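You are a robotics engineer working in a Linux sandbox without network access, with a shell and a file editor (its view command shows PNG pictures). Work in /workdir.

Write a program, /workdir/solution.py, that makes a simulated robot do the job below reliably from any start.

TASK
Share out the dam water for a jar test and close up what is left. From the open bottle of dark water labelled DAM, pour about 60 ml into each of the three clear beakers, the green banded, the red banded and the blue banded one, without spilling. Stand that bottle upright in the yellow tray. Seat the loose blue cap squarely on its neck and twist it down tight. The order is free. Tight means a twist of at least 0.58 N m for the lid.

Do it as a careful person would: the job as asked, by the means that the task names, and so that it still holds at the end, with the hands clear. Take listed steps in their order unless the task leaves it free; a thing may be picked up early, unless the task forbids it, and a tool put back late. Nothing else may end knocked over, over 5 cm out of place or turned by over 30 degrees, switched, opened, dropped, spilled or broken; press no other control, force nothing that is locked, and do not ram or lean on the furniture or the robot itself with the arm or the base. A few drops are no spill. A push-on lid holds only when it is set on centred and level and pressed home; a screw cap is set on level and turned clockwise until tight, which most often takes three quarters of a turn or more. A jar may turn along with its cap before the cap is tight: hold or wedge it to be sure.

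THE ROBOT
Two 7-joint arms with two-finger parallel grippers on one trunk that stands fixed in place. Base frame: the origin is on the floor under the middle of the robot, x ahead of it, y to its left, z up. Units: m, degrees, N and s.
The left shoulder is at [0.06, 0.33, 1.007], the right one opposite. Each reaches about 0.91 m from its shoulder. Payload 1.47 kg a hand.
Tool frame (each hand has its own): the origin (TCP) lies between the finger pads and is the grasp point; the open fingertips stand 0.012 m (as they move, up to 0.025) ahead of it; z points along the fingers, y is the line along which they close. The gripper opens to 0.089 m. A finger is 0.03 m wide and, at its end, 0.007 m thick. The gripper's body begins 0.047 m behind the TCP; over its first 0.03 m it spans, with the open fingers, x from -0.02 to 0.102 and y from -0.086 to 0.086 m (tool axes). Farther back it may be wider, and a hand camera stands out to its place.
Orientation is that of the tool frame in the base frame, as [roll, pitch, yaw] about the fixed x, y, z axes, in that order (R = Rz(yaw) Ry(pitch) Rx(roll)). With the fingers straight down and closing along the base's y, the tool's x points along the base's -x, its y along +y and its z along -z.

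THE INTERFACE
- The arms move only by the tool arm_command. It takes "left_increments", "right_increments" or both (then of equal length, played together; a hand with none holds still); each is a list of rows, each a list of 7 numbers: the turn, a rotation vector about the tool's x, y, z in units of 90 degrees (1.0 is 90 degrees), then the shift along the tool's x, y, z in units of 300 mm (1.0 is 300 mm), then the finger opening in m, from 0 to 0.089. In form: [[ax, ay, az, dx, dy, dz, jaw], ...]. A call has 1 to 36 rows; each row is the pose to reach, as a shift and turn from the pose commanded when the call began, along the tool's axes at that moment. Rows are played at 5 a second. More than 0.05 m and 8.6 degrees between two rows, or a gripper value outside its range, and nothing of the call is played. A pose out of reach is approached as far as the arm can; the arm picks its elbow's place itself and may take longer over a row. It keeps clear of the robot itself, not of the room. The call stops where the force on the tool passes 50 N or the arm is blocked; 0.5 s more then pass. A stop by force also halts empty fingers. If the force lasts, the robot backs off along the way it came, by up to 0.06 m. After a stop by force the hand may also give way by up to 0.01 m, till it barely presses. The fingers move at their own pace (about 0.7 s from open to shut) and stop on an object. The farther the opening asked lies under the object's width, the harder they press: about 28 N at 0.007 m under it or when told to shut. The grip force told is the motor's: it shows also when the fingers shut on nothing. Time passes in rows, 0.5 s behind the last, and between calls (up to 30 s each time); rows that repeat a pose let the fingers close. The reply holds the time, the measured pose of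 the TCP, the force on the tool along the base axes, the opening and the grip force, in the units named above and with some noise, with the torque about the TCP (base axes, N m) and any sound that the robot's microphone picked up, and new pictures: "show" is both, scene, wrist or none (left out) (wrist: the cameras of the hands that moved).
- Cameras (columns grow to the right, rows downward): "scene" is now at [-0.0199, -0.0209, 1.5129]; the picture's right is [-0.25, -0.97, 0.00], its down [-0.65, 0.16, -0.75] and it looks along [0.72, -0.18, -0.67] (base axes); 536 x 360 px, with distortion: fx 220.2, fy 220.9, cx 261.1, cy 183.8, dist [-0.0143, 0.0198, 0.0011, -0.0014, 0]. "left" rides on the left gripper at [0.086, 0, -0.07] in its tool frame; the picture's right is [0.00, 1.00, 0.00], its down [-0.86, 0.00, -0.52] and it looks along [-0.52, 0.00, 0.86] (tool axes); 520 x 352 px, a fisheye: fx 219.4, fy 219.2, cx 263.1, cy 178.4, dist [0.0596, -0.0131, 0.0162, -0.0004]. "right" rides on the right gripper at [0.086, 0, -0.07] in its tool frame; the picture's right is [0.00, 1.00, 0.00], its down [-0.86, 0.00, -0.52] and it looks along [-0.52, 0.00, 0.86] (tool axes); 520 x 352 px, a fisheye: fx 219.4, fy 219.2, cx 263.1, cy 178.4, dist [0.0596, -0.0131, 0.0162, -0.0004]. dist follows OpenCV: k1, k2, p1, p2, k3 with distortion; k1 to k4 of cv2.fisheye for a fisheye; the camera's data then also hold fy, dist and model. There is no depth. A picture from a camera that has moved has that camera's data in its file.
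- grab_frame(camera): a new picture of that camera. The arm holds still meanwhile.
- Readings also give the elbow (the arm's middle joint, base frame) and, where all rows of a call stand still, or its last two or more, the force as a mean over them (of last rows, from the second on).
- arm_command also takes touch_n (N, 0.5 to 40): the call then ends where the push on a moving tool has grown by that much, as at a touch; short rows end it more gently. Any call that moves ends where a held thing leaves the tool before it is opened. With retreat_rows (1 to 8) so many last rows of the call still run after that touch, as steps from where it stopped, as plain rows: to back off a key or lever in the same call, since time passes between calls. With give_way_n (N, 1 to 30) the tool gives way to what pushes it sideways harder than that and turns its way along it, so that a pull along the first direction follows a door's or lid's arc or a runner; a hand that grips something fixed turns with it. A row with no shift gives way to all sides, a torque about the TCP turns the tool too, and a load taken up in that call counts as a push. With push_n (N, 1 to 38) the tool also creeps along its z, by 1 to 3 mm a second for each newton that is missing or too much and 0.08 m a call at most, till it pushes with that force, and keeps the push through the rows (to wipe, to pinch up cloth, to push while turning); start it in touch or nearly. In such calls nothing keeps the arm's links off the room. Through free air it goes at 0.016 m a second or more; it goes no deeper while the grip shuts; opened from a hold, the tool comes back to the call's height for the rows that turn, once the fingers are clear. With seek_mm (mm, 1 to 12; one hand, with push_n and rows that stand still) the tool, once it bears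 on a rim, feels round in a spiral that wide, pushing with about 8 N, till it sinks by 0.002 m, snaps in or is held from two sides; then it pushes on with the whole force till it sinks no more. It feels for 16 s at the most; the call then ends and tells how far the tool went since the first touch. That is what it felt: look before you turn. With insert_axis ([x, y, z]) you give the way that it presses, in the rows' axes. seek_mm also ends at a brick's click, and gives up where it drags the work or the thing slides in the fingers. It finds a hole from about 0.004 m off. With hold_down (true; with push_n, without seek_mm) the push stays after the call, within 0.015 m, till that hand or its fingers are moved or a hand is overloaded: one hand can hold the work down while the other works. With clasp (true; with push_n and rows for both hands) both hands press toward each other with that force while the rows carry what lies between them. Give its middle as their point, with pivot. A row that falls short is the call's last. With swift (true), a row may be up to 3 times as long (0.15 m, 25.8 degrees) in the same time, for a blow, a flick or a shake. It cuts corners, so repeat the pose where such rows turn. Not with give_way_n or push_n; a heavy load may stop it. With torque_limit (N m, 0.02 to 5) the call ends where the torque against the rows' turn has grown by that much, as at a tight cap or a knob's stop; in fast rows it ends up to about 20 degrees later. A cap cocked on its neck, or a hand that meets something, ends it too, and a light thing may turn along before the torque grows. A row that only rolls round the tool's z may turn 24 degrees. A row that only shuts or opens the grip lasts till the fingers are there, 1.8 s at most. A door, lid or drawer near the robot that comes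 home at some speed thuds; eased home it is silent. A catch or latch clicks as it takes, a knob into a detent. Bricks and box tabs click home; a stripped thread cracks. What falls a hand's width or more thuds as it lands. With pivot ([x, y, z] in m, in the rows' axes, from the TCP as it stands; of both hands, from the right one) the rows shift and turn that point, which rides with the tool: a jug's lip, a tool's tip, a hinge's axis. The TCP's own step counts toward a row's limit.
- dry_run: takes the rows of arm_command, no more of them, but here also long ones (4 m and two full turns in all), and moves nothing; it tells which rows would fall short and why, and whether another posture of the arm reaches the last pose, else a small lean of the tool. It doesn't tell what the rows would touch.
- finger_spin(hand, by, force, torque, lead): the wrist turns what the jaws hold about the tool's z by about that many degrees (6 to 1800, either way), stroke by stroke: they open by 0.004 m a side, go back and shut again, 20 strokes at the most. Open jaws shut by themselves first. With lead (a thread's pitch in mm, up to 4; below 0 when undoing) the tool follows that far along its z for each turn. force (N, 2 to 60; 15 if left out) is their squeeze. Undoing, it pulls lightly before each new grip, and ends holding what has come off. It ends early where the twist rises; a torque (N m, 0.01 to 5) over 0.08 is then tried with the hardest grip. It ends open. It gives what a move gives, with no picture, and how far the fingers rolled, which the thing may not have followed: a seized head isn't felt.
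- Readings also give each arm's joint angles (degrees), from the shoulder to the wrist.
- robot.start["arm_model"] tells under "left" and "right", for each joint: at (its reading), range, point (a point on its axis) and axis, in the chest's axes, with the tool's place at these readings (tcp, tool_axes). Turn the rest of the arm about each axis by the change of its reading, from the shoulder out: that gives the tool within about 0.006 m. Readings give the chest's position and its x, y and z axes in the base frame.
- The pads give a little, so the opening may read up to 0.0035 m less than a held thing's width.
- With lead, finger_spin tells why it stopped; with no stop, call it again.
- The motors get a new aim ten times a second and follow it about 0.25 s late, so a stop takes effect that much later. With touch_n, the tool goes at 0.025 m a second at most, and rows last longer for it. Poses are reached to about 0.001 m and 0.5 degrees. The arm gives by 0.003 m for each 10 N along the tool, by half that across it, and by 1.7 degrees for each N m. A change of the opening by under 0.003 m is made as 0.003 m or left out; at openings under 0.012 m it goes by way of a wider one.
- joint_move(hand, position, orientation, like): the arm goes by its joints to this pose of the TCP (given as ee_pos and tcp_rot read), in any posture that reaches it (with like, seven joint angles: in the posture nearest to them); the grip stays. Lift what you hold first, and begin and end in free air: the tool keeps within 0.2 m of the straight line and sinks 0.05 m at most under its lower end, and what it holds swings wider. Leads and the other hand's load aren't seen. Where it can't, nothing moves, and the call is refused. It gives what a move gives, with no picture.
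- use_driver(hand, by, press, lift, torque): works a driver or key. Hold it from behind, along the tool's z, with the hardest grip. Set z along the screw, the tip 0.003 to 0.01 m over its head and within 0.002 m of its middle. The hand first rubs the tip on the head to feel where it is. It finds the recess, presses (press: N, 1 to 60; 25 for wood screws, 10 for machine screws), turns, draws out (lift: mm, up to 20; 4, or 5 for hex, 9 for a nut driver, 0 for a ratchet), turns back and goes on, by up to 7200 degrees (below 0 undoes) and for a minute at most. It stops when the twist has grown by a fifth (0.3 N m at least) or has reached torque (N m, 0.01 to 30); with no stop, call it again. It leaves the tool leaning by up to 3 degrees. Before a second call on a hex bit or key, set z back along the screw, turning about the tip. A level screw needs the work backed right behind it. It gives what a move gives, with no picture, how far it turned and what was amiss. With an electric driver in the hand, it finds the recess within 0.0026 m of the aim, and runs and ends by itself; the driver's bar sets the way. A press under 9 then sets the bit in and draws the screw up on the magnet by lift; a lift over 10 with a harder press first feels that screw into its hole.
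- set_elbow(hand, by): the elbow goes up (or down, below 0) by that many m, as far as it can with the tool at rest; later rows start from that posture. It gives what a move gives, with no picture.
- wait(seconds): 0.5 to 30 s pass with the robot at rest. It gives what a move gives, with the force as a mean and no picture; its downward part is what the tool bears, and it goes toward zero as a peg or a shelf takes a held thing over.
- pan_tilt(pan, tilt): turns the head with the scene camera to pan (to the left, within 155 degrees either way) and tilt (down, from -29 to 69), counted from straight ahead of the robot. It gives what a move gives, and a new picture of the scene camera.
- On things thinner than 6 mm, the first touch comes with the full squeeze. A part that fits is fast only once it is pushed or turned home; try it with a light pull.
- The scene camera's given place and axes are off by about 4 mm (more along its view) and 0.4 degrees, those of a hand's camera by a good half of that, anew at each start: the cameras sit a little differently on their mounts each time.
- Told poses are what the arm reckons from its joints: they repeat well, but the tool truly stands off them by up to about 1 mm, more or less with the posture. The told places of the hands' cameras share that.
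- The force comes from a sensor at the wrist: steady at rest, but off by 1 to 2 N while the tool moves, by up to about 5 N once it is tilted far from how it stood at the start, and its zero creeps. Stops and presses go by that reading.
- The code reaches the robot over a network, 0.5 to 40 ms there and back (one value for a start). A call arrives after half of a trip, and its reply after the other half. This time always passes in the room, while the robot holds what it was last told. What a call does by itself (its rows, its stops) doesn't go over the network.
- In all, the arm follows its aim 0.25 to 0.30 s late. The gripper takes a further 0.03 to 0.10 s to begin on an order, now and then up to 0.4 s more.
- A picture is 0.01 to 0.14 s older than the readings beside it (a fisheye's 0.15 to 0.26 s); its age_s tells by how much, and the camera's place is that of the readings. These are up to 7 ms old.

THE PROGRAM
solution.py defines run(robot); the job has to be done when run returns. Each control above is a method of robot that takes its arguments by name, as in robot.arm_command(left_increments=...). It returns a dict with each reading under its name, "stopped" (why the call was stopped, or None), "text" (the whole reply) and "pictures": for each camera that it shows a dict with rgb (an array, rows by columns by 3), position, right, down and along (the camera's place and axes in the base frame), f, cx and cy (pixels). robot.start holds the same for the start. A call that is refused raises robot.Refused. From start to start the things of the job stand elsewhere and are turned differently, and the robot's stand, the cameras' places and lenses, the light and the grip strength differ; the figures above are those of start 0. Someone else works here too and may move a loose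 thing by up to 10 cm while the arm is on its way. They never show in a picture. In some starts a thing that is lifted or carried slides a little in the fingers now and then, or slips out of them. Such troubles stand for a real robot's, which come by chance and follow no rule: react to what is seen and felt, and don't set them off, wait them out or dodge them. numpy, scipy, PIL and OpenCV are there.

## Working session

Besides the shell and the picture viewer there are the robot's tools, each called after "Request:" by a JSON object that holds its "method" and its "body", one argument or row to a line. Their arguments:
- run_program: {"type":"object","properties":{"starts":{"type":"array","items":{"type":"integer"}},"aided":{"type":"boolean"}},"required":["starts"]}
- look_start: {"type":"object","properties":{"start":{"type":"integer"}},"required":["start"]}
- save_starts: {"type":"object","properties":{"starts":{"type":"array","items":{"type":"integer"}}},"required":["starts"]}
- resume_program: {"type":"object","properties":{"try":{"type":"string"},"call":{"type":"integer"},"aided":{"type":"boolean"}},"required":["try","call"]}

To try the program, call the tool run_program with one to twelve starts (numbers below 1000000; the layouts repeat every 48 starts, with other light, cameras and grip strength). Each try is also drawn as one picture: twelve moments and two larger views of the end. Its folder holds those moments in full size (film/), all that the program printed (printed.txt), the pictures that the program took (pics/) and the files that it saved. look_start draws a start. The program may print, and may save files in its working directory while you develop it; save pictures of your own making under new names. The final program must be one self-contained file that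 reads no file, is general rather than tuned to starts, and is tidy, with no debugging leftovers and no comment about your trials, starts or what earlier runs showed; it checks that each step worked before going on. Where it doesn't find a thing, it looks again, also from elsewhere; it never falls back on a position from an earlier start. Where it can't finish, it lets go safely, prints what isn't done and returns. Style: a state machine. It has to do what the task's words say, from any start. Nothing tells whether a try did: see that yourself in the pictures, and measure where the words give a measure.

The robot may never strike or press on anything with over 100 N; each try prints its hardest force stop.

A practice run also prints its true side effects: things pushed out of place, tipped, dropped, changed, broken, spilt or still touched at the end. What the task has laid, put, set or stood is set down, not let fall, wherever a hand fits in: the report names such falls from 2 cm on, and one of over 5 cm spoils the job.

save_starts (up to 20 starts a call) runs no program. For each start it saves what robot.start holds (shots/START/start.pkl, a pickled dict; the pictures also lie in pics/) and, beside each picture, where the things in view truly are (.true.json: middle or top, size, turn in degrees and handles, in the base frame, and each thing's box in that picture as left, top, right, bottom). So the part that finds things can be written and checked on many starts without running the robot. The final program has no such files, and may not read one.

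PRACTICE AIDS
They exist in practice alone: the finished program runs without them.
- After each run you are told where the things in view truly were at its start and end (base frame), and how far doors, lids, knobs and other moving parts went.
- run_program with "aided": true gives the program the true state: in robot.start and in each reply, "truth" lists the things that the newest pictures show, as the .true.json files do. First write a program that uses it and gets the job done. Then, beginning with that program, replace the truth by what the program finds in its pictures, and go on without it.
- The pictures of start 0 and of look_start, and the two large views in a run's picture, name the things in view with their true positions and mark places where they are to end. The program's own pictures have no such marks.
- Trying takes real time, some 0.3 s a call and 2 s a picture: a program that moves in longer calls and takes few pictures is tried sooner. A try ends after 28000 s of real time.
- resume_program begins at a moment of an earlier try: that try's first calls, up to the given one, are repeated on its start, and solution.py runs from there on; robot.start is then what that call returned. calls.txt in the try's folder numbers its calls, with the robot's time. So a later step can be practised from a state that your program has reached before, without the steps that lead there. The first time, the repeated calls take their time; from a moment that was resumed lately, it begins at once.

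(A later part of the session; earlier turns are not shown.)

```bash
cd /workdir/dev; cat p0_head.py p1_vision.py
```

```text
"""Share out the dam water into three beakers, cap the bottle and stand it in the tray.

The job is a state machine (class Job).  Things are found in the hand cameras' pictures as
circles of known size, every move is first played through on a model of the arm, and each
share is measured by the water's edge in the beaker while it is poured.

Units: metres, degrees, newtons, millilitres.  Places are in the robot's base frame.
"""
import contextlib
import itertools
import math
from collections import Counter, namedtuple

import cv2
import numpy as np
from scipy.ndimage import gaussian_filter1d
from scipy.spatial.distance import cdist
from scipy.spatial.transform import Rotation

# The job
SHARE = 60.0
TIGHT = 0.58
BEAKERS = ('green', 'red', 'blue')

# The bench and the things on it; heights count from a thing's foot
BENCH = 0.88
WORK_DEPTH = 0.305          # the strip behind the front edge that is free of other equipment
BOTTLE_R, SHOULDER_H = 0.030, 0.093
RING_H = 0.116              # the blue ring on the bottle's neck, as wide as the cap
NECK_R, MOUTH_H = 0.0175, 0.133
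CAP_R, CAP_H = 0.021, 0.016
SEATED_H, CLOSED_H = 0.123, 0.120   # the cap's lower edge when set on and when screwed home
LEAD = 3                            # the thread's pitch in millimetres
BEAKER_R, BEAKER_H = 0.036, 0.090
RIM_R, RIM_H, BAND_H = 0.0352, 0.089, 0.072
WATER_R, WATER_FLOOR = 0.0325, 0.002
THIN_LAYER = 22.0           # less water than this hardly climbs a beaker's wall
TRAY_HALF, TRAY_H, TRAY_FLOOR = np.array([0.13, 0.10]), 0.04, 0.003

# The hands
OPEN = 0.089
MOST_ROWS = 36
SINK = 0.04                 # how far the bottle can slide down between the fingers and still be held
CAMERA = np.array([0.0856, 0.0, -0.0704])
LEFT, UP = np.array([0.0, 1.0, 0.0]), np.array([0.0, 0.0, 1.0])


# --------------------------------------------------------------------------- geometry

Pose = namedtuple('Pose', 'p R')


def turn(axis, degrees):
    """The rotation matrix about a unit axis."""
    return Rotation.from_rotvec(np.asarray(axis, float) * math.radians(degrees)).as_matrix()


def heading(degrees):
    """The level unit vector that points so many degrees left of straight ahead."""
    return np.array([math.cos(math.radians(degrees)), math.sin(math.radians(degrees)), 0.0])


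def tool_frame(yaw, dip):
    """Tool axes with the fingers along a heading, dipped below level, the camera on top."""
    level = np.array([[0.0, 0.0, 1.0], [0.0, -1.0, 0.0], [1.0, 0.0, 0.0]])
    return turn(UP, yaw) @ turn(LEFT, dip) @ level


def above(place, height):
    """The point at a height over the bench."""
    return np.array([place[0], place[1], BENCH + height])


def apart(a, b):
    """The level distance between two places."""
    return math.hypot(a[0] - b[0], a[1] - b[1])


def shifted(pose, by):
    return Pose(pose.p + by, pose.R)


def carried(pose, frame):
    """A pose that is given in a frame, in the axes that the frame itself is given in."""
    return Pose(frame.p + frame.R @ pose.p, frame.R @ pose.R)


def standing(place, height, yaw):
    """The frame of an upright thing whose foot is at a height over the bench."""
    return Pose(above(place, height), turn(UP, yaw))


def lying(place, yaw):
    """The frame of the closed bottle on its side, its cap at a place and pointing along a heading."""
    return Pose(above(place, BOTTLE_R) - heading(yaw) * (CLOSED_H + 0.006), turn(UP, yaw) @ turn(LEFT, 90))


def between(a, b, step, swing):
    """Poses from a (left out) to b, at most `step` metres and `swing` degrees apart."""
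    spin = Rotation.from_matrix(a.R.T @ b.R).as_rotvec()
    count = max(1, math.ceil(max(np.linalg.norm(b.p - a.p) / step,
                                 math.degrees(np.linalg.norm(spin)) / swing) - 1e-6))
    parts = np.arange(1, count + 1) / count
    turns = Rotation.from_rotvec(parts[:, None] * spin).as_matrix()
    return [Pose(a.p + (b.p - a.p) * t, a.R @ r) for t, r in zip(parts, turns)]


def path(route, step, swing):
    """A route's poses with as many between them as the steps need."""
    return [route[0]] + [pose for a, b in zip(route, route[1:]) for pose in between(a, b, step, swing)]


# --------------------------------------------------------------------------- seeing

Circle = namedtuple('Circle', 'centre radius support')
Lie = namedtuple('Lie', 'shift pitch')


class View:
    """One picture, as maps of brightness and colour that are read at points of the room."""

    def __init__(self, picture, hidden=()):
        self.pic = picture
        self.eye = np.asarray(picture['position'], float)
        rgb = picture['rgb'].astype(np.float32) + 1.0
        tint = (rgb / rgb.mean(2, keepdims=True)).reshape(-1, 3)
        grey = (np.abs(tint - 1).max(1) < 0.13) & (rgb.mean(2).ravel() > 45)
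        if grey.sum() > 1000:
            rgb = rgb / np.median(tint[grey], 0)
        r, g, b = rgb.transpose(2, 0, 1)
        scale = rgb.max(2) + 25
        self.maps = {'light': np.log(rgb.mean(2) + 12),
                     'dark': 1 - rgb.mean(2) / 255,
                     'blue': (b - 0.75 * r - 0.25 * g) / scale,
                     'blue edge': (b - 0.75 * r - 0.25 * g) / 255,
                     'green': (g - np.maximum(r, b)) / scale,
                     'red': (r - g - np.abs(g - b)) / scale,
                     'yellow': (np.minimum(r, 1.3 * g) - b - 0.5 * np.abs(r - 1.3 * g)) / scale}
        blind = self._blind_spots(hidden)
        for values in self.maps.values():
            values[blind] = np.nan

    def _blind_spots(self, hidden):
        """Pixels outside the lens's circle or behind the given balls (x, y, z, radius)."""
        pic = self.pic
        rows, columns = np.indices(pic['rgb'].shape[:2])
        rays = np.stack([(columns - pic['cx']) / pic['f'], (rows - pic['cy']) / pic['fy']], -1)
        blind = np.zeros(rows.shape, np.uint8)
        if pic['model'] == 'fisheye':
            blind[np.linalg.norm(rays, axis=-1) > 1.14] = 1
        for *centre, radius in hidden:
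            sight = np.array(centre) - self.eye
            length = np.linalg.norm(sight)
            if length < 1.2 * radius or sight @ pic['along'] < 0:
                continue
            across = np.linalg.svd(sight[None])[2][1:] * radius / math.sqrt(1 - (radius / length) ** 2)
            outline = self.pixels(centre + spokes(16)[:, :2] @ across)
            cv2.fillConvexPoly(blind, np.clip(outline, -2000, 2000).astype(np.int32), 1)
        return blind > 0

    def pixels(self, points):
        pic, k = self.pic, self.pic['dist']
        d = np.asarray(points, float) - self.eye
        x, y, z = d @ pic['right'], d @ pic['down'], d @ pic['along']
        if pic['model'] == 'fisheye':
            r = np.maximum(np.hypot(x, y), 1e-9)
            t = np.arctan2(r, z)
            s = t * np.polyval([k[3], k[2], k[1], k[0], 1], np.minimum(t, 1.5) ** 2) / r
            u, v = x * s, y * s
        else:
            x, y = x / np.maximum(z, 1e-3), y / np.maximum(z, 1e-3)
            r2 = np.minimum(x * x + y * y, 4.0)
            s = np.polyval([k[4], k[1], k[0], 1], r2)
            u = x * s + 2 * k[2] * x * y + k[3] * (r2 + 2 * x * x)
            v = y * s + k[2] * (r2 + 2 * y * y) + 2 * k[3] * x * y
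        return np.stack([pic['cx'] + pic['f'] * u, pic['cy'] + pic['fy'] * v], -1)

    def read(self, name, points):
        """A map's values at a two-dimensional array of points; NaN where they are not seen."""
        where = np.clip(self.pixels(points), -99, 9999).astype(np.float32)
        return cv2.remap(self.maps[name], where[..., 0], where[..., 1], cv2.INTER_LINEAR,
                         borderMode=cv2.BORDER_CONSTANT, borderValue=float('nan'))


def spokes(count):
    """Level unit vectors evenly round the compass."""
    angles = np.arange(count) * 2 * math.pi / count
    return np.stack([np.cos(angles), np.sin(angles), np.zeros(count)], -1)


def grid(box, cell, height):
    """Points that cover a box (x from, x to, y from, y to) at a height over the bench."""
    x, y = np.meshgrid(np.arange(box[0], box[1], cell), np.arange(box[2], box[3], cell), indexing='ij')
    return np.stack([x, y, np.full(x.shape, BENCH + height)], -1)


def around(place, reach):
    return place[0] - reach, place[0] + reach, place[1] - reach, place[1] + reach


# How a round thing shows from above: the map, the height of its top, the radius at which the
# map stands out, the radii at which it does not, and the contrast that counts in full.
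Mark = namedtuple('Mark', 'map height on off contrast')
MARKS = {'beaker': Mark('light', RIM_H, RIM_R, (RIM_R - 0.0055, RIM_R + 0.0055), 0.10),
         'bottle': Mark('blue', RING_H, 0.019, (0.009, 0.028), 0.10),
         'cap': Mark('blue', CAP_H, 0.015, (0.034,), 0.20),
         'closed': Mark('blue', CLOSED_H + CAP_H, 0.015, (0.034,), 0.20)}


def find_marks(view, mark, box, least=0.5, most=8):
    """Places in a box where a mark shows, best first, each with its score from 0 to 1.

    Places that are seen at a glancing angle are left out: their distance would be unsure.
    """
    cell, pad = 0.002, 24
    points = grid(np.add(box, np.array([-1, 1, -1, 1]) * pad * cell), cell, mark.height)
    values = view.read(mark.map, points)
    rows, columns = np.array(values.shape) - 2 * pad

    def at(offset):
        i, j = np.round(offset[:2] / cell).astype(int) + pad
        return values[i:i + rows, j:j + columns]

    total, seen = np.zeros((rows, columns), np.float32), np.zeros((rows, columns), np.float32)
    for spoke in spokes(32):
        rise = at(spoke * mark.on) - np.max([at(spoke * r) for r in mark.off], 0)
        seen += np.isfinite(rise)
        total += np.nan_to_num(np.clip(rise / mark.contrast, -0.3, 1))
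    sight = view.eye - points[pad:-pad, pad:-pad]
    score = total / np.maximum(seen, 22) * (sight[..., 2] > 0.35 * np.linalg.norm(sight, axis=-1))
    found = []
    while len(found) < most and score.max() > least:
        i, j = np.unravel_index(score.argmax(), score.shape)
        found.append((points[i + pad, j + pad, :2], float(score[i, j])))
        score[max(i - 14, 0):i + 15, max(j - 14, 0):j + 15] = 0
    return found


def trace(view, name, points, outward, reach, least, ridge=False):
    """How far outward of each point the map falls off (or has a ridge); NaN where it doesn't."""
    pixel = np.linalg.norm(points.mean(0) - view.eye) / view.pic['f']
    step = min(pixel / 3, 0.0003)
    blur = max(pixel, 0.0011 if ridge else 0.0) / step
    pad = int(3 * blur) + 1
    count = int(reach / step) + pad
    offsets = np.arange(-count, count + 1) * step
    profile = view.read(name, points[:, None] + offsets[:, None] * outward[:, None])
    order = 2 if ridge else 1
    response = -gaussian_filter1d(profile, blur, order=order, truncate=3) * blur ** order * 2.5
    response = np.nan_to_num(response[:, pad:-pad], nan=-1.0)
    best = response.argmax(1)
    inner = np.clip(best, 1, response.shape[1] - 2)
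    a, b, c = (response[np.arange(len(best)), inner + k] for k in (-1, 0, 1))
    good = (best == inner) & (b > least) & (a > 0) & (c > 0)
    fine = 0.5 * (a - c) / np.minimum(a - 2 * b + c, -1e-9)
    return np.where(good, offsets[inner + pad] + fine * step, np.nan)


def fit_offsets(design, offsets, slack, leeway):
    """Numbers, each with its leeway, that explain most traced offsets to within `slack`; the share that fit."""
    count, seen = len(offsets), np.isfinite(offsets)
    design, offsets = design[seen], offsets[seen]
    if len(offsets) < 8:
        return np.zeros(len(leeway)), 0.0
    picks = np.random.default_rng(0).integers(len(offsets), size=(120, len(leeway)))
    prior = np.diag((slack / np.array(leeway)) ** 2)
    some = design[picks].transpose(0, 2, 1)
    tries = np.linalg.solve(some @ design[picks] + 0.1 * prior, some @ offsets[picks][..., None])[..., 0]
    fit = tries[np.minimum(np.abs(tries @ design.T - offsets), 2 * slack).sum(1).argmin()]
    for _ in range(6):
        weight = np.maximum(1 - ((design @ fit - offsets) / (2.5 * slack)) ** 2, 0) ** 2
        fit = np.linalg.solve(design.T * weight @ design + prior, design.T * weight @ offsets)
    return fit, float((np.abs(design @ fit - offsets) < 1.5 * slack).sum() / count)


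def fit_circle(outward, offsets, slack):
    """The shift (x, y) and growth of a circle that explain radial offsets, and the share that fit."""
    return fit_offsets(np.c_[outward[:, :2], np.ones(len(outward))], offsets, slack, (0.02, 0.02, 0.002))


def fit_rim(view, place):
    """A beaker's bright rim near a place."""
    out, centre, radius = spokes(96), above(place, RIM_H), RIM_R
    slack = max(0.0004, 0.5 * np.linalg.norm(centre - view.eye) / view.pic['f'])
    for reach in (0.006, 0.003):
        offsets = trace(view, 'light', centre + out * radius, out, reach, 0.04, ridge=True)
        fit, support = fit_circle(out, offsets, slack)
        centre, radius = centre + [fit[0], fit[1], 0], radius + fit[2]
    return Circle(centre, radius, support)


# The blue parts are drums as wide as the cap: how high their tops are, and how tall they are
BLUE_DRUMS = {'bottle': (RING_H + 0.001, 0.002), 'cap': (CAP_H, CAP_H), 'closed': (CLOSED_H + CAP_H, CAP_H + 0.005)}


def drum_outline(view, top, radius, tall, out, axis=UP):
    """Points of a drum's outline: on its lower edge towards the camera, else on its upper one."""
    edge = top + out * radius
    return edge - np.outer(((view.eye - edge) * out).sum(1) > 0, axis * tall)


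def match_drum(view, top, tall, shifts, axes=np.eye(3)):
    """Of a blue drum's top shifted in many ways, the one whose outline shows best, and how well (0 to 1)."""
    out = spokes(32) @ axes.T
    edge = shifts[:, None] + drum_outline(view, top, CAP_R, tall, out, axes[:, 2])
    across = out * max(0.0015, np.linalg.norm(top - view.eye) / view.pic['f'])
    rise = np.clip((view.read('blue', edge - across) - view.read('blue', edge + across)) / 0.2, -0.4, 1)
    scores = np.nansum(rise, 1) / np.maximum(np.isfinite(rise).sum(1), 24)
    return top + shifts[scores.argmax()], float(scores.max())


def fit_blue(view, top, tall):
    """The outline of an upright blue drum with its top near a point."""
    out, centre, radius = spokes(96), top, CAP_R
    pixel = np.linalg.norm(centre - view.eye) / view.pic['f']
    for reach in (0.002 + pixel, 0.001 + pixel):
        edge = drum_outline(view, centre, radius, tall, out)
        fit, support = fit_circle(out, trace(view, 'blue edge', edge, out, reach, 0.02), max(0.0003, pixel / 2))
        centre, radius = centre + [fit[0], fit[1], 0], radius + fit[2]
    return Circle(centre, radius, support)


def band_colour(view, place):
    """The colour of the band of a beaker at a place, or None."""
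    band = np.stack([above(place, BAND_H + dz) + spokes(48) * RIM_R for dz in (-0.004, 0.0, 0.004)])
    shares = {}
    for colour, least in zip(BEAKERS, (0.05, 0.08, 0.10)):
        values = view.read(colour, band)
        shares[colour] = (values > least).sum() / max(np.isfinite(values).sum(), 60)
    second, first = sorted(shares, key=shares.get)[1:]
    return first if shares[first] > max(0.12, 1.5 * shares[second]) else None


Sighting = namedtuple('Sighting', 'place worth')


def sighting(view, circle, score):
    """A thing's place; it is worth more the clearer and the nearer it was seen."""
    return Sighting(circle.centre[:2], score * circle.support / np.linalg.norm(circle.centre - view.eye))


def is_neck(view, rim, bottle):
    """Whether what looks like a beaker's rim is in line with the neck of the bottle at a place."""
    scales = (view.eye[2] - BENCH - np.array([RING_H, MOUTH_H])) / (view.eye[2] - rim.centre[2])
    return any(apart(view.eye + (rim.centre - view.eye) * scale, bottle) < CAP_R for scale in scales)


def see_beakers(view, box, known):
    """Sightings of the beakers in a box, by colour: that of the one known to be there, or of the band."""
    found = {}
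    for place, score in find_marks(view, MARKS['beaker'], box, least=0.4):
        rim = fit_rim(view, place)
        if 'bottle' in known and is_neck(view, rim, known['bottle']):
            continue
        there = [colour for colour in BEAKERS if colour in known and apart(known[colour], rim.centre) < 0.02]
        colour = there[0] if there else band_colour(view, rim.centre)
        if colour and colour not in found and rim.support > 0.45 and abs(rim.radius - RIM_R) < 0.003:
            found[colour] = sighting(view, rim, score)
    return found


def is_band(view, ring, beaker):
    """Whether what looks like the neck ring is the band of the beaker at a place, seen from close by."""
    scale = (view.eye[2] - BENCH - BAND_H) / (view.eye[2] - ring.centre[2])
    return scale * CAP_R > 0.75 * BEAKER_R and apart(view.eye + (ring.centre - view.eye) * scale, beaker) < BEAKER_R


def see_blue(view, box, kind, known):
    """A sighting of the open bottle's neck ring, the loose cap or the closed bottle, or None."""
    height, tall = BLUE_DRUMS[kind]
    shifts, found = np.mgrid[-18:19:1.5, -18:19:1.5, 0:1].reshape(3, -1).T / 1000, []
    for place, _ in find_marks(view, MARKS[kind], box, least=0.45, most=5):
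        top, score = match_drum(view, above(place, height), tall, shifts)
        outline = fit_blue(view, top, tall)
        if kind == 'bottle' and 'blue' in known and is_band(view, outline, known['blue']):
            continue
        middle = view.read('blue', outline.centre + spokes(12) * np.array([0.003, 0.009])[:, None, None])
        solid = (middle > 0.12).mean() > 0.7
        sized = abs(outline.radius - CAP_R) < 0.002 + np.linalg.norm(top - view.eye) / view.pic['f']
        if solid != (kind == 'bottle') and sized and outline.support > 0.45 and score > (0.72 if solid else 0.45):
            found.append((score * outline.support, sighting(view, outline, score)))
    return max(found, key=lambda each: each[0])[1] if found else None


def see_held(picture, frame, kind, hanging=False):
    """How a thing between the fingers lies in a frame: the shift of its blue top, and its pitch; None if unseen.

    Only a thing that hangs in the fingers may have sunk far or tipped.
    """
    view = View({**picture, 'position': (picture['position'] - frame.p) @ frame.R,
                 **{axis: picture[axis] @ frame.R for axis in ('right', 'down', 'along')}})
    height, tall = BLUE_DRUMS[kind]
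    shifts = np.mgrid[-15:16:1.5, -6:7:1.5, (-50 if hanging else -20):21:2].reshape(3, -1).T / 1000
    top, pitch = match_drum(view, UP * height, tall, shifts)[0], 0.0
    for reach in (0.0022, 0.0015, 0.0015, 0.0012):
        axes = turn(LEFT, pitch)
        out, axis = spokes(96) @ axes.T, axes[:, 2]
        edge = drum_outline(view, top, CAP_R, tall, out, axis)
        sight = edge - view.eye
        by_shift = out - np.outer((out * sight).sum(1) / (sight @ axis), axis)
        by_pitch = (by_shift * np.cross(LEFT, edge - top)).sum(1) * math.radians(1)
        fit, support = fit_offsets(np.c_[by_shift, by_pitch], trace(view, 'blue edge', edge, out, reach, 0.02),
                                   0.0003, (0.02, 0.02, 0.02, 10 if hanging else 0.01))
        top, pitch = top + fit[:3], pitch + fit[3]
    return Lie(top - UP * height, pitch) if support > 0.35 else None


def match_oblong(votes, box, cell, half, border):
    """The middle (x, y) and turn of the oblong that best fits a grid's votes for and against it, and how well."""
    reach = math.ceil(np.linalg.norm(half + border) / cell)
    local = grid(around((0, 0), (reach + 0.25) * cell), cell, 0.0) + [cell / 4, cell / 4, 0]
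    fits = []
    for yaw in range(0, 180, 3):
        beyond = (np.abs(local @ turn(UP, yaw))[..., :2] - half).max(-1)
        shape = np.where(beyond < 0, 1.0, np.where(beyond < border, -1.0, 0.0))
        score = cv2.filter2D(votes, -1, shape / np.abs(shape).sum(), borderType=cv2.BORDER_CONSTANT)
        i, j = np.unravel_index(score.argmax(), score.shape)
        fits.append((np.array([box[0] + i * cell, box[2] + j * cell, yaw]), float(score[i, j])))
    return max(fits, key=lambda fit: fit[1])


def see_tray(views, box, least):
    """A sighting of the yellow tray's middle (x, y) and turn, if enough of its area and border fit."""
    cell, box, votes = 0.005, np.add(box, (-0.15, 0.15, -0.15, 0.15)), 0
    for view in views:
        yellow = np.minimum(*(view.read('yellow', grid(box, cell, h)) for h in (0.0, TRAY_H)))
        votes = votes + np.where(np.isnan(yellow), 0.0, np.where(yellow > 0.25, 1.0, -0.6))
    place, score = match_oblong(np.clip(votes, -1, 1).astype(np.float32), box, cell, TRAY_HALF, 0.02)
    distance = min(np.linalg.norm(above(place, 0.0) - view.eye) for view in views)
    return Sighting(place, score / distance) if score > least else None


def see_leaning(views, box, kind):
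    """The frame of a bottle that has come to rest on the edge of its foot, or None.

    Its tilted top gives only a weak mark, but one on whose place the views agree.
    """
    marks = [place for view in views for place, _ in find_marks(view, MARKS[kind], box, least=0.2, most=4)]
    agreeing = max(([each for each in marks if apart(each, mark) < 0.012] for mark in marks), key=len, default=[])
    if len(agreeing) < 3:
        return None
    (height, tall), shifts = BLUE_DRUMS[kind], np.mgrid[-14:15:2, -14:15:2, 0:1].reshape(3, -1).T / 1000
    best, frame = 0.35, None
    for towards, lean in itertools.product(range(0, 360, 10), (0, 23, 33)):
        axes = turn(UP, towards) @ turn(LEFT, lean)
        top = above(np.mean(agreeing, 0), height * axes[2, 2] - BOTTLE_R * axes[2, 0])
        tops, scores = zip(*(match_drum(view, top, tall, shifts, axes) for view in views))
        if np.mean(scores) > best:
            best, frame = np.mean(scores), Pose(np.average(tops, 0, np.square(scores)) - axes[:, 2] * height, axes)
    return frame


def see_fallen_cap(views, box, cell, blue_beaker):
    """The middle (x, y) and turn of the blue oblong that most views show of a lying bottle's cap, or None."""
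    points = grid(box, cell, BOTTLE_R)
    blue = np.mean([view.read('blue', points) > 0.15 for view in views], 0) > 0.55
    blue &= np.linalg.norm(points[..., :2] - blue_beaker, axis=-1) > BEAKER_R
    place, score = match_oblong(np.where(blue, 1.0, -1.0), box, cell, np.array([0.0105, CAP_R]), 0.008)
    return place if score > 0.45 else None


def body_contrast(view, frame):
    """How much the brightness varies across a bottle that is thought to lie in a frame."""
    along, across = np.meshgrid(np.arange(0.01, SHOULDER_H, 0.004), np.arange(-0.04, 0.041, 0.002), indexing='ij')
    light = view.read('light', frame.p + np.stack([0 * along, across, along], -1) @ frame.R.T)
    return float(np.median(np.nan_to_num(light.std(1))))


def see_bench_edge(views):
    """How far ahead the bench's light top begins."""
    points = grid((0.42, 0.76, -0.6, 0.6), 0.004, 0.0)
    rise = 0
    for view in views:
        light = view.read('light', points)
        steps = light[4:] - light[:-4]
        rise = rise + np.nansum(np.clip(steps, -0.25, 0.25), 1)
    return float(points[2 + gaussian_filter1d(rise, 1.0).argmax(), 0, 0])


def see_water(view, place):
    """The millilitres in the beaker under the camera, or None if that can't be told.

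    The rim's size fixes where the beaker stands from the camera; the level is the height at
    which the dark water meets the wall.  A thin layer has no clear edge and goes by its shade.
    """
    rim = fit_rim(view, place)
    if rim.support < 0.3 or abs(rim.radius - RIM_R) > 0.004:
        return None
    foot = view.eye + (rim.centre - view.eye) * RIM_R / rim.radius - UP * RIM_H
    out = spokes(144)
    wall = foot + out * WATER_R
    lever = ((wall - view.eye) * out).sum(1)
    floor = 1 - view.read('dark', foot + UP * 0.01 + out * np.array([0.006, 0.012, 0.018])[:, None, None])
    dry = 1 - view.read('dark', wall[lever > 0.03] + UP * np.array([0.045, 0.05, 0.055])[:, None, None])
    if np.isfinite(floor).sum() < 100 or np.isfinite(dry).sum() < 50:
        return None
    floor, dry = np.nanmedian(floor), np.nanmedian(dry)
    by_shade = float(100 * max(1 - floor / dry, 0) ** 2)
    if by_shade < THIN_LAYER:
        return by_shade
    level = 0.019
    for reach in (0.010, 0.002):
        drop = view.eye[2] - foot[2] - level
        offsets = trace(view, 'dark', wall + UP * level, out, reach, 0.25 * (dry - floor))
        fit, support = fit_offsets(np.c_[out[:, :2], lever / drop], offsets, 0.0003, (0.00005, 0.00005, 0.02))
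        level += fit[2] / (1 + fit[2] / drop)
    if support < 0.35:
        return None
    by_edge = float(math.pi * WATER_R ** 2 * (level - WATER_FLOOR) * 1e6)
    return by_edge if by_edge > THIN_LAYER else by_shade
```

```bash
cd /workdir/dev; cat p2_model.py p3_ways.py
```

```text
# --------------------------------------------------------------------------- foreseeing

HOME = np.radians([10, -48, 0, 147, -19, 27, 21])   # an easy posture, the hand over the bench's edge
TWIST_JOINT = 2         # twists the upper arm; at zero the elbow is on top
ELBOW_RANGE = np.radians([30, 170])


class ArmModel:
    """One arm's kinematics, worked out for many postures at once."""

    def __init__(self, model, chest):
        self.at = np.radians(model['at'])
        self.low, self.high = np.radians(model['range']).T
        self.low[3], self.high[3] = ELBOW_RANGE
        self.points = np.array(model['point']) @ chest.R.T + chest.p
        self.axes = np.array(model['axis']) @ chest.R.T
        self.axes /= np.linalg.norm(self.axes, axis=1, keepdims=True)
        self.tool = carried(Pose(np.array(model['tcp']), np.array(model['tool_axes']).T), chest)

    def links(self, postures):
        """The tool's poses, a point on each joint's axis, and those axes."""
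        spin, shift = np.tile(np.eye(3), (len(postures), 1, 1)), np.zeros((len(postures), 3))
        points, axes = [], []
        for point, axis, angles in zip(self.points, self.axes, (postures - self.at).T):
            points.append(spin @ point + shift)
            axes.append(spin @ axis)
            spin = spin @ Rotation.from_rotvec(np.outer(angles, axis)).as_matrix()
            shift = points[-1] - spin @ point
        return Pose(spin @ self.tool.p + shift, spin @ self.tool.R), np.stack(points, 1), np.stack(axes, 1)

    def follow(self, postures, goals, rounds=3, locked=()):
        """The postures that bring the tool to nearby goals with the least motion, and the miss."""
        for _ in range(rounds):
            tool, points, axes = self.links(postures)
            error = np.c_[goals.p - tool.p, 0.3 * np.cross(tool.R, goals.R, axis=1).sum(2) / 2]
            effect = np.concatenate([np.cross(axes, tool.p[:, None] - points), 0.3 * axes], 2)
            effect[:, list(locked)] = 0
            for _ in range(2):
                square = effect.transpose(0, 2, 1) @ effect + 1e-5 * np.eye(6)
                step = (effect @ np.linalg.solve(square, error[..., None]))[..., 0]
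                at_stop = np.where(step > 0, postures >= self.high, postures <= self.low)
                if not at_stop.any():
                    break
                effect[at_stop] = 0
            step /= np.maximum(1, np.abs(step).max(1, keepdims=True) / 0.3)
            postures = np.clip(postures + step, self.low, self.high)
        return postures, np.linalg.norm(error, axis=1)

    def postures_for(self, goals):
        """Easy postures for goals anywhere in reach, grown from the home posture."""
        postures = np.tile(HOME, (len(goals.p), 1))
        home = self.links(postures)[0]
        spin = Rotation.from_matrix(home.R.transpose(0, 2, 1) @ goals.R).as_rotvec()
        for part in np.linspace(0.1, 1, 10):
            on_way = Pose(home.p + part * (goals.p - home.p),
                          home.R @ Rotation.from_rotvec(part * spin).as_matrix())
            postures = self.follow(postures, on_way, rounds=2, locked=[TWIST_JOINT])[0]
        return self.follow(postures, goals)[0]

    def balls(self, postures, on_tool):
        """Balls (x, y, z, radius) that cover the given ones of the tool frame, wrist and forearm."""
        tool, points, axes = self.links(postures)
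        wrist, elbow = points[:, 4], points[:, 3]
        back = axes[:, 4] * np.sign(((elbow - wrist) * axes[:, 4]).sum(1, keepdims=True))
        arm = [(wrist + points[:, 6]) / 2, wrist, *(wrist + back * k for k in (0.06, 0.12, 0.18, 0.24)), elbow]
        centres = np.concatenate([on_tool[:, :3] @ tool.R.transpose(0, 2, 1) + tool.p[:, None],
                                  np.stack(arm, 1)], 1)
        radii = np.r_[on_tool[:, 3], 0.038, 0.040, 0.046, 0.050, 0.054, 0.058, 0.070]
        return np.concatenate([centres, np.broadcast_to(radii[:, None], (*centres.shape[:2], 1))], 2)


def fingertip_balls(jaw):
    return np.array([(x, side * (jaw / 2 + 0.005), z, 0.008)
                     for x in (-0.010, 0.010) for side in (-1, 1) for z in (-0.002, 0.018)])


def hand_balls(jaw):
    """Balls that cover the finger linkages, the gripper's body, the flange and the camera."""
    knuckle = 0.042 + 0.33 * jaw
    linkage = ((jaw / 2 + 0.006, -0.022), (knuckle - 0.008, -0.040), (knuckle, -0.058), (knuckle - 0.018, -0.075))
    return np.array([(0, side * y, z, 0.015) for side in (-1, 1) for y, z in linkage]
                    + [(0, y, -0.071, 0.025) for y in (-0.028, 0, 0.028)]
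                    + [(0, y, -0.110, 0.032) for y in (-0.014, 0.014)]
                    + [(0, 0, z, 0.039) for z in (-0.15, -0.185, -0.22, -0.255)]
                    + [(0.092, 0, -0.080, 0.018), (0.060, 0, -0.100, 0.016)])


LOAD_BALLS = {'cap': np.array([(0, 0, CAP_H / 2, 0.023)]),
              'bottle': np.array([(0, 0, h, BOTTLE_R + 0.001) for h in (0.031, 0.055, 0.080)]
                                 + [(0, 0, RING_H + 0.003, 0.023)]
                                 + [(x, y, 0.008, 0.009) for x, y, _ in spokes(8) * 0.023])}


def load_balls(load, grip):
    """Balls in the tool frame that cover a thing held with a grip."""
    if load is None:
        return np.zeros((0, 4))
    balls = LOAD_BALLS[load]
    return np.c_[(balls[:, :3] - grip.p) @ grip.R, balls[:, 3]]


def corner_distance(a, b):
    """The distance from a solid that a point lies beyond by a and b in two square directions."""
    return np.hypot(np.maximum(a, 0), np.maximum(b, 0)) + np.minimum(np.maximum(a, b), 0)


class Room:
    """Where the bench and the things on it were last seen."""

    DRUMS = {'bottle': ((BOTTLE_R, SHOULDER_H + 0.007), (CAP_R, CLOSED_H + CAP_H)), 'cap': ((CAP_R, CAP_H),),
             **{colour: ((BEAKER_R, BEAKER_H),) for colour in BEAKERS}}

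    def __init__(self):
        self.edge = None
        self.places = {}
        self.worths = {}
        self.changes = 0

    def strip(self):
        """The box of the bench in which the things of the job stand."""
        return self.edge, self.edge + WORK_DEPTH, -0.8, 0.8

    def note(self, name, seen):
        """Take a sighting in if it is good enough beside the last one, or lies farther off than it can err."""
        off = apart(seen.place, self.places.get(name, seen.place))
        moved = off > 0.02
        if seen.worth > (1.3 if moved else 0.7) * self.worths.get(name, 0.0) or off > 0.012 + 0.06 / seen.worth ** 2:
            self.places[name], self.worths[name] = np.array(seen.place), seen.worth
            self.changes += moved

    def forget(self, name):
        """Strike a thing that has been picked up."""
        self.places.pop(name, None)
        self.worths.pop(name, None)

    def beyond_tray(self, points):
        """How far points lie outside the tray's walls; below zero within them."""
        x, y, yaw = self.places['tray']
        beyond = np.abs((np.asarray(points)[..., :2] - (x, y)) @ turn(UP, yaw)[:2, :2]) - TRAY_HALF
        return corner_distance(beyond[..., 0], beyond[..., 1])

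    def gaps(self, balls):
        """Each ball's gap to each obstacle, by the obstacle's name."""
        x, y, z, radius = np.moveaxis(balls, -1, 0)
        height, back = z - BENCH, self.edge + WORK_DEPTH
        gaps = {'bench': corner_distance(self.edge - 0.01 - x, height),
                'equipment': np.minimum(corner_distance(back - x, height - 0.14),
                                        corner_distance(back + 0.09 - x, height - 0.45))}
        for name, place in self.places.items():
            if name == 'tray':
                gaps[name] = corner_distance(np.abs(self.beyond_tray(balls) + 0.004) - 0.008, height - TRAY_H)
            else:
                level = np.hypot(x - place[0], y - place[1])
                gaps[name] = np.min([corner_distance(level - r, height - h) for r, h in self.DRUMS[name]], 0)
        return {name: gap - radius for name, gap in gaps.items()}


# One way of doing a step: the tool's poses, a bonus for a favoured way, and what the step needs to know
Way = namedtuple('Way', 'route bonus detail')
Plan = namedtuple('Plan', 'worth route detail posture')
LEAST_GAP = 0.003


def stacked(poses):
    return Pose(np.array([pose.p for pose in poses]), np.array([pose.R for pose in poses]))


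def foresee(room, hand, ways, start, jaw, load=None, grip=None, touches=(), other=None):
    """Play ways through on the arm's model; plans for those that are clear and in reach, best first.

    The arm starts from 'here', or by a 'swing' of its joints to a way's first pose, or is
    only imagined 'there'.  The fingertips and the load may come up to the things in `touches`.
    """
    ways, model = list(ways), hand.model
    if not ways:
        return []
    paths = [path([hand.pose, *way.route] if start == 'here' else way.route, 0.03, 10) for way in ways]
    near = np.r_[fingertip_balls(jaw), load_balls(load, grip)]
    on_tool = np.r_[near, hand_balls(jaw)]
    others = other.balls(with_load=False) if other else np.zeros((0, 4))
    least = {}

    def mind_gaps(which, postures):
        balls = model.balls(postures, on_tool)
        gaps = {name: gap[:, len(near) if name in ('bench', *touches) else 0:]
                for name, gap in room.gaps(balls).items()}
        centres = balls[..., :3].reshape(-1, 3)
        close = others[((others[:, :3] > centres.min(0) - 0.16) & (others[:, :3] < centres.max(0) + 0.16)).all(1)]
        if len(close):
            gaps['arm'] = (cdist(centres, close[:, :3]) - close[:, 3]).min(1).reshape(len(balls), -1) - balls[..., 3]
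        for name, gap in gaps.items():
            so_far = least.setdefault(name, np.ones(len(ways)))
            so_far[which] = np.minimum(so_far[which], gap.min(1))

    alive = np.arange(len(ways))
    if start == 'here':
        first = np.tile(hand.posture, (len(ways), 1))
    else:
        first = model.postures_for(stacked([poses[0] for poses in paths]))
    if start == 'swing':
        for part in np.linspace(0.1, 0.9, 9):
            mind_gaps(alive, hand.posture + part * (first - hand.posture))
    postures, lengths = first.copy(), np.array([len(poses) for poses in paths])
    sound, margin, travel = np.ones(len(ways), bool), np.ones(len(ways)), np.zeros(len(ways))
    for k in range(1 if start == 'here' else 0, lengths.max()):
        alive = np.flatnonzero(sound & (lengths > k))
        if not len(alive):
            break
        after, miss = model.follow(postures[alive], stacked([paths[i][k] for i in alive]), rounds=4)
        step = np.abs(after - postures[alive]).max(1)
        postures[alive] = after
        travel[alive] += step + 4 * np.maximum(step - 0.25, 0)
        margin[alive] = np.minimum(margin[alive], np.minimum(after - model.low, model.high - after).min(1))
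        mind_gaps(alive, after)
        sound[alive] = (miss < 0.002) & (step < 0.6)
        sound &= np.min(list(least.values()), 0) > LEAST_GAP
    crowding = sum(np.maximum(1 - gap / 0.045, 0) ** 2 + 2 * np.maximum(1 - gap / 0.012, 0) for gap in least.values())
    strain = np.maximum(1 - margin / 0.4, 0) ** 2
    worth = np.array([way.bonus for way in ways]) - 2 * (crowding + strain) - 0.08 * travel
    plans = [Plan(worth[i], ways[i].route, ways[i].detail, first[i]) for i in np.flatnonzero(sound)]
    return sorted(plans, key=lambda plan: -plan.worth)


# --------------------------------------------------------------------------- ways of doing the steps

def side_grip(dip, height):
    """The tool's pose in the frame of a bottle that it holds by the body."""
    return Pose(np.array([-0.003, 0.0, height]), tool_frame(0, dip))


def top_grip(lean):
    """The tool's pose in the frame of a cap that it holds from above with its fingertips."""
    frame = tool_frame(0, 90 - lean)
    return Pose(UP * (0.010 + 0.015 * math.sin(math.radians(lean))) - frame[:, 2] * 0.016, frame)


# Grips with their bonuses.  The low, level one keeps the camera out of the other hand's way.
CARRY_GRIPS = ((side_grip(22, 0.062), 0.0), (side_grip(14, 0.062), -0.5), (side_grip(28, 0.066), -0.7))
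STEADY_GRIPS = ((side_grip(5, 0.048), 0.0),)
CAP_GRIPS = ((top_grip(0), 0.0), (top_grip(15), -1.5), (top_grip(30), -2.0))
# Grips on the lying bottle.  One at its foot gets in beside a beaker, but can only lay it down elsewhere.
FALLEN_GRIPS = ((side_grip(15, 0.06), 0.0), (side_grip(0, 0.06), 0.0), (side_grip(0, 0.04), -0.5),
                (side_grip(-15, 0.075), -1.0), (side_grip(-15, 0.018), -5.0), (side_grip(-30, 0.018), -5.5))
CAP_JAW, FALLEN_JAW = 0.062, 0.076
CARRY_H = 0.105         # at this height a load passes over the beakers
FREE_H = 0.21           # and at this one a hand may swing
LOOK_POINT = np.array([0.025, 0.0, 0.085])   # in the tool frame: in full view, also past a held cap
POURING_HAND = np.r_[fingertip_balls(2 * BOTTLE_R), hand_balls(2 * BOTTLE_R)]
PEEK_TILT, GAUGE_TILT = 30, 74

# The water that stays in the bottle at a tilt
TILTS = (40, 46, 52, 58, 61, 64, 67, 70, 73, 76, 79, 82, 85, 88, 91, 94, 99)
KEPT = (284, 277, 268, 254, 246, 235, 221, 204, 181, 156, 130, 104, 79, 56, 35, 17, 0)
DWELL = 2.5             # seconds that a burst stays at its steepest

Grasp = namedtuple('Grasp', 'place grip')
Spout = namedtuple('Spout', 'beaker yaw towards lift')


def kept_at(tilt):
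    return float(np.interp(tilt, TILTS, KEPT))


def tilt_keeping(water):
    return float(np.interp(water, KEPT[::-1], TILTS[::-1]))


def lagging(poured):
    """What the bottle still holds beyond what it keeps, when a burst has poured so much."""
    return 4.0 + 0.2 * poured


def way_in(at, yaw, back, up):
    """The high pose and the near one by which a hand comes to a pose, or leaves it."""
    near = shifted(at, UP * up - heading(yaw) * back)
    return Pose(above(near.p, FREE_H) - heading(yaw) * 0.03, at.R), near


def ways_to_grasp(hand, place, grips, lift):
    """Routes (high, near, at, lifted) that bring the open fingers round the standing bottle.

    A hand that is not to lift it comes from its own side if it can, to leave room for the other one.
    """
    for (grip, bonus), swerve, slope in itertools.product(grips, range(-60, 61, 15), ((0.07, 0.03), (0.04, 0.09))):
        yaw = hand.bearing(place) + swerve
        at = carried(grip, standing(place, 0.0, yaw))
        bonus -= 2 * slope[1] + (0.0 if lift else max(1 + hand.side * yaw / 50, 0))
        yield Way([*way_in(at, yaw, *slope), at, shifted(at, UP * lift)], bonus, Grasp(place, grip))


def ways_to_set(hand, grip, place, floor=0.0, bonus=0.0):
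    """Routes (over, at, near, high) that set a load down and leave it."""
    for swerve, slope in itertools.product(range(-60, 61, 15), ((0.07, 0.03), (0.04, 0.09))):
        yaw = hand.bearing(place) + swerve
        at = carried(grip, standing(place, floor, yaw))
        route = [shifted(at, UP * (CARRY_H - floor)), at, *way_in(at, yaw, *slope)[::-1]]
        yield Way(route, bonus - 2 * slope[1], Grasp(place, grip))


def ways_to_pick_up(frame, grips, rolls):
    """Routes (high, near, at, lifted) that take a leaning or lying bottle from some sides of its axis."""
    for (grip, bonus), roll in itertools.product(grips, rolls):
        at = carried(grip, Pose(frame.p, frame.R @ turn(UP, roll)))
        near = shifted(at, -at.R[:, 2] * 0.06)
        route = [Pose(above(near.p, FREE_H), at.R), near, at, shifted(at, UP * 0.14)]
        yield Way(route, bonus - 2 * abs(at.R[2, 1]), Grasp(frame.p, grip))


def ways_to_lay(hand, grip, place):
    """Routes (over, at, near, high) that, as a last resort, lay the closed bottle down within easy reach."""
    for swerve in range(-90, 91, 30):
        yaw = hand.bearing(place) + swerve
        cap = place + heading(yaw)[:2] * 0.06
        route = [shifted(carried(grip, lying(cap, yaw)), UP * height) for height in (0.12, 0.0, 0.06, 0.17)]
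        yield Way(route, -20 * apart(cap, hand.model.points[0]), Grasp(place, grip))


def ways_from_above(hand, place, top, height, grips):
    """Routes (high, two looks a quarter turn apart, near, at) to a cap's foot at a height.

    In both looks the circle at the height `top` lies at the same point of the tool frame.
    """
    bearing = hand.bearing(place)
    for (grip, bonus), swerve, lean, quarter in itertools.product(grips, range(-90, 91, 15), (0, 12), (-90, 90)):
        at = carried(grip, standing(place, height, bearing + swerve))
        frame = turn(heading(bearing - 90), lean) @ at.R
        first, second = (Pose(above(place, top) - axes @ LOOK_POINT, axes)
                         for axes in (frame @ turn(UP, quarter), frame))
        high = Pose(above(first.p, FREE_H) - heading(bearing) * 0.05, first.R)
        yield Way([high, first, second, shifted(at, UP * 0.025), at], bonus - lean / 40, Grasp(place, grip))


def ways_to_wait(hand, grip, place):
    """Routes that lift the cap and hold it on the hand's own side of the bottle."""
    for (height, inward), aside, short, yaw in itertools.product(((0.16, 0.05), (0.20, 0.05), (0.20, 0.13)),
                                                                 (0.18, 0.24), (0.02, 0.10), range(-60, 61, 30)):
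        clear = Pose(above(hand.pose.p, height) - heading(hand.bearing(hand.pose.p)) * inward, hand.pose.R)
        waiting = carried(grip, standing((place[0] - short, place[1] + hand.side * aside), FREE_H - 0.025, yaw))
        yield Way([shifted(hand.pose, UP * 0.02), clear, waiting], hand.side * yaw / 300, None)


def tipped(grip, place, spout, tilt, high=False):
    """The tool's pose with the bottle tilted and its lip over the middle of the beaker at a place.

    The lip is as low as lets hand and bottle clear the rim; or else high, and drawn back from the beaker.
    """
    towards = heading(spout.towards)
    tip = turn(np.cross(UP, towards), tilt)
    from_lip = carried(grip, Pose(-tip @ (towards * NECK_R + UP * MOUTH_H), tip @ turn(UP, spout.yaw)))
    balls = np.r_[POURING_HAND, load_balls('bottle', grip)]
    from_lip = shifted(from_lip, -towards * (0.04 if high else 0.008))
    centres, reach = from_lip.p + balls[:, :3] @ from_lip.R.T, balls[:, 3] + 0.012
    beside = 0.0 if high else 4 * np.maximum(np.hypot(centres[:, 0], centres[:, 1]) - BEAKER_R - 0.8 * reach, 0)
    height = BEAKER_H + spout.lift + (reach - centres[:, 2] - beside).max()
    return shifted(from_lip, above(place, height))


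def ways_to_pour(hand, grip, beaker, place, last):
    """Routes (upright, peek, then ever steeper) that tip the bottle over a beaker up to a last tilt."""
    bonuses = {45: -0.6, 60: 0.0, 75: -0.2, 90: -1.0}
    for swerve, side, aside, lift in itertools.product(range(-60, 61, 15), (-1, 1), bonuses, (0.0, 0.02)):
        yaw = hand.bearing(place) + swerve
        spout = Spout(beaker, yaw, yaw + side * aside, lift)
        route = [tipped(grip, place, spout, tilt, high=True) for tilt in (0, PEEK_TILT)]
        route += [tipped(grip, place, spout, tilt) for tilt in np.linspace(TILTS[0], last, 7)]
        yield Way(route, bonuses[aside] - 40 * lift, spout)
```

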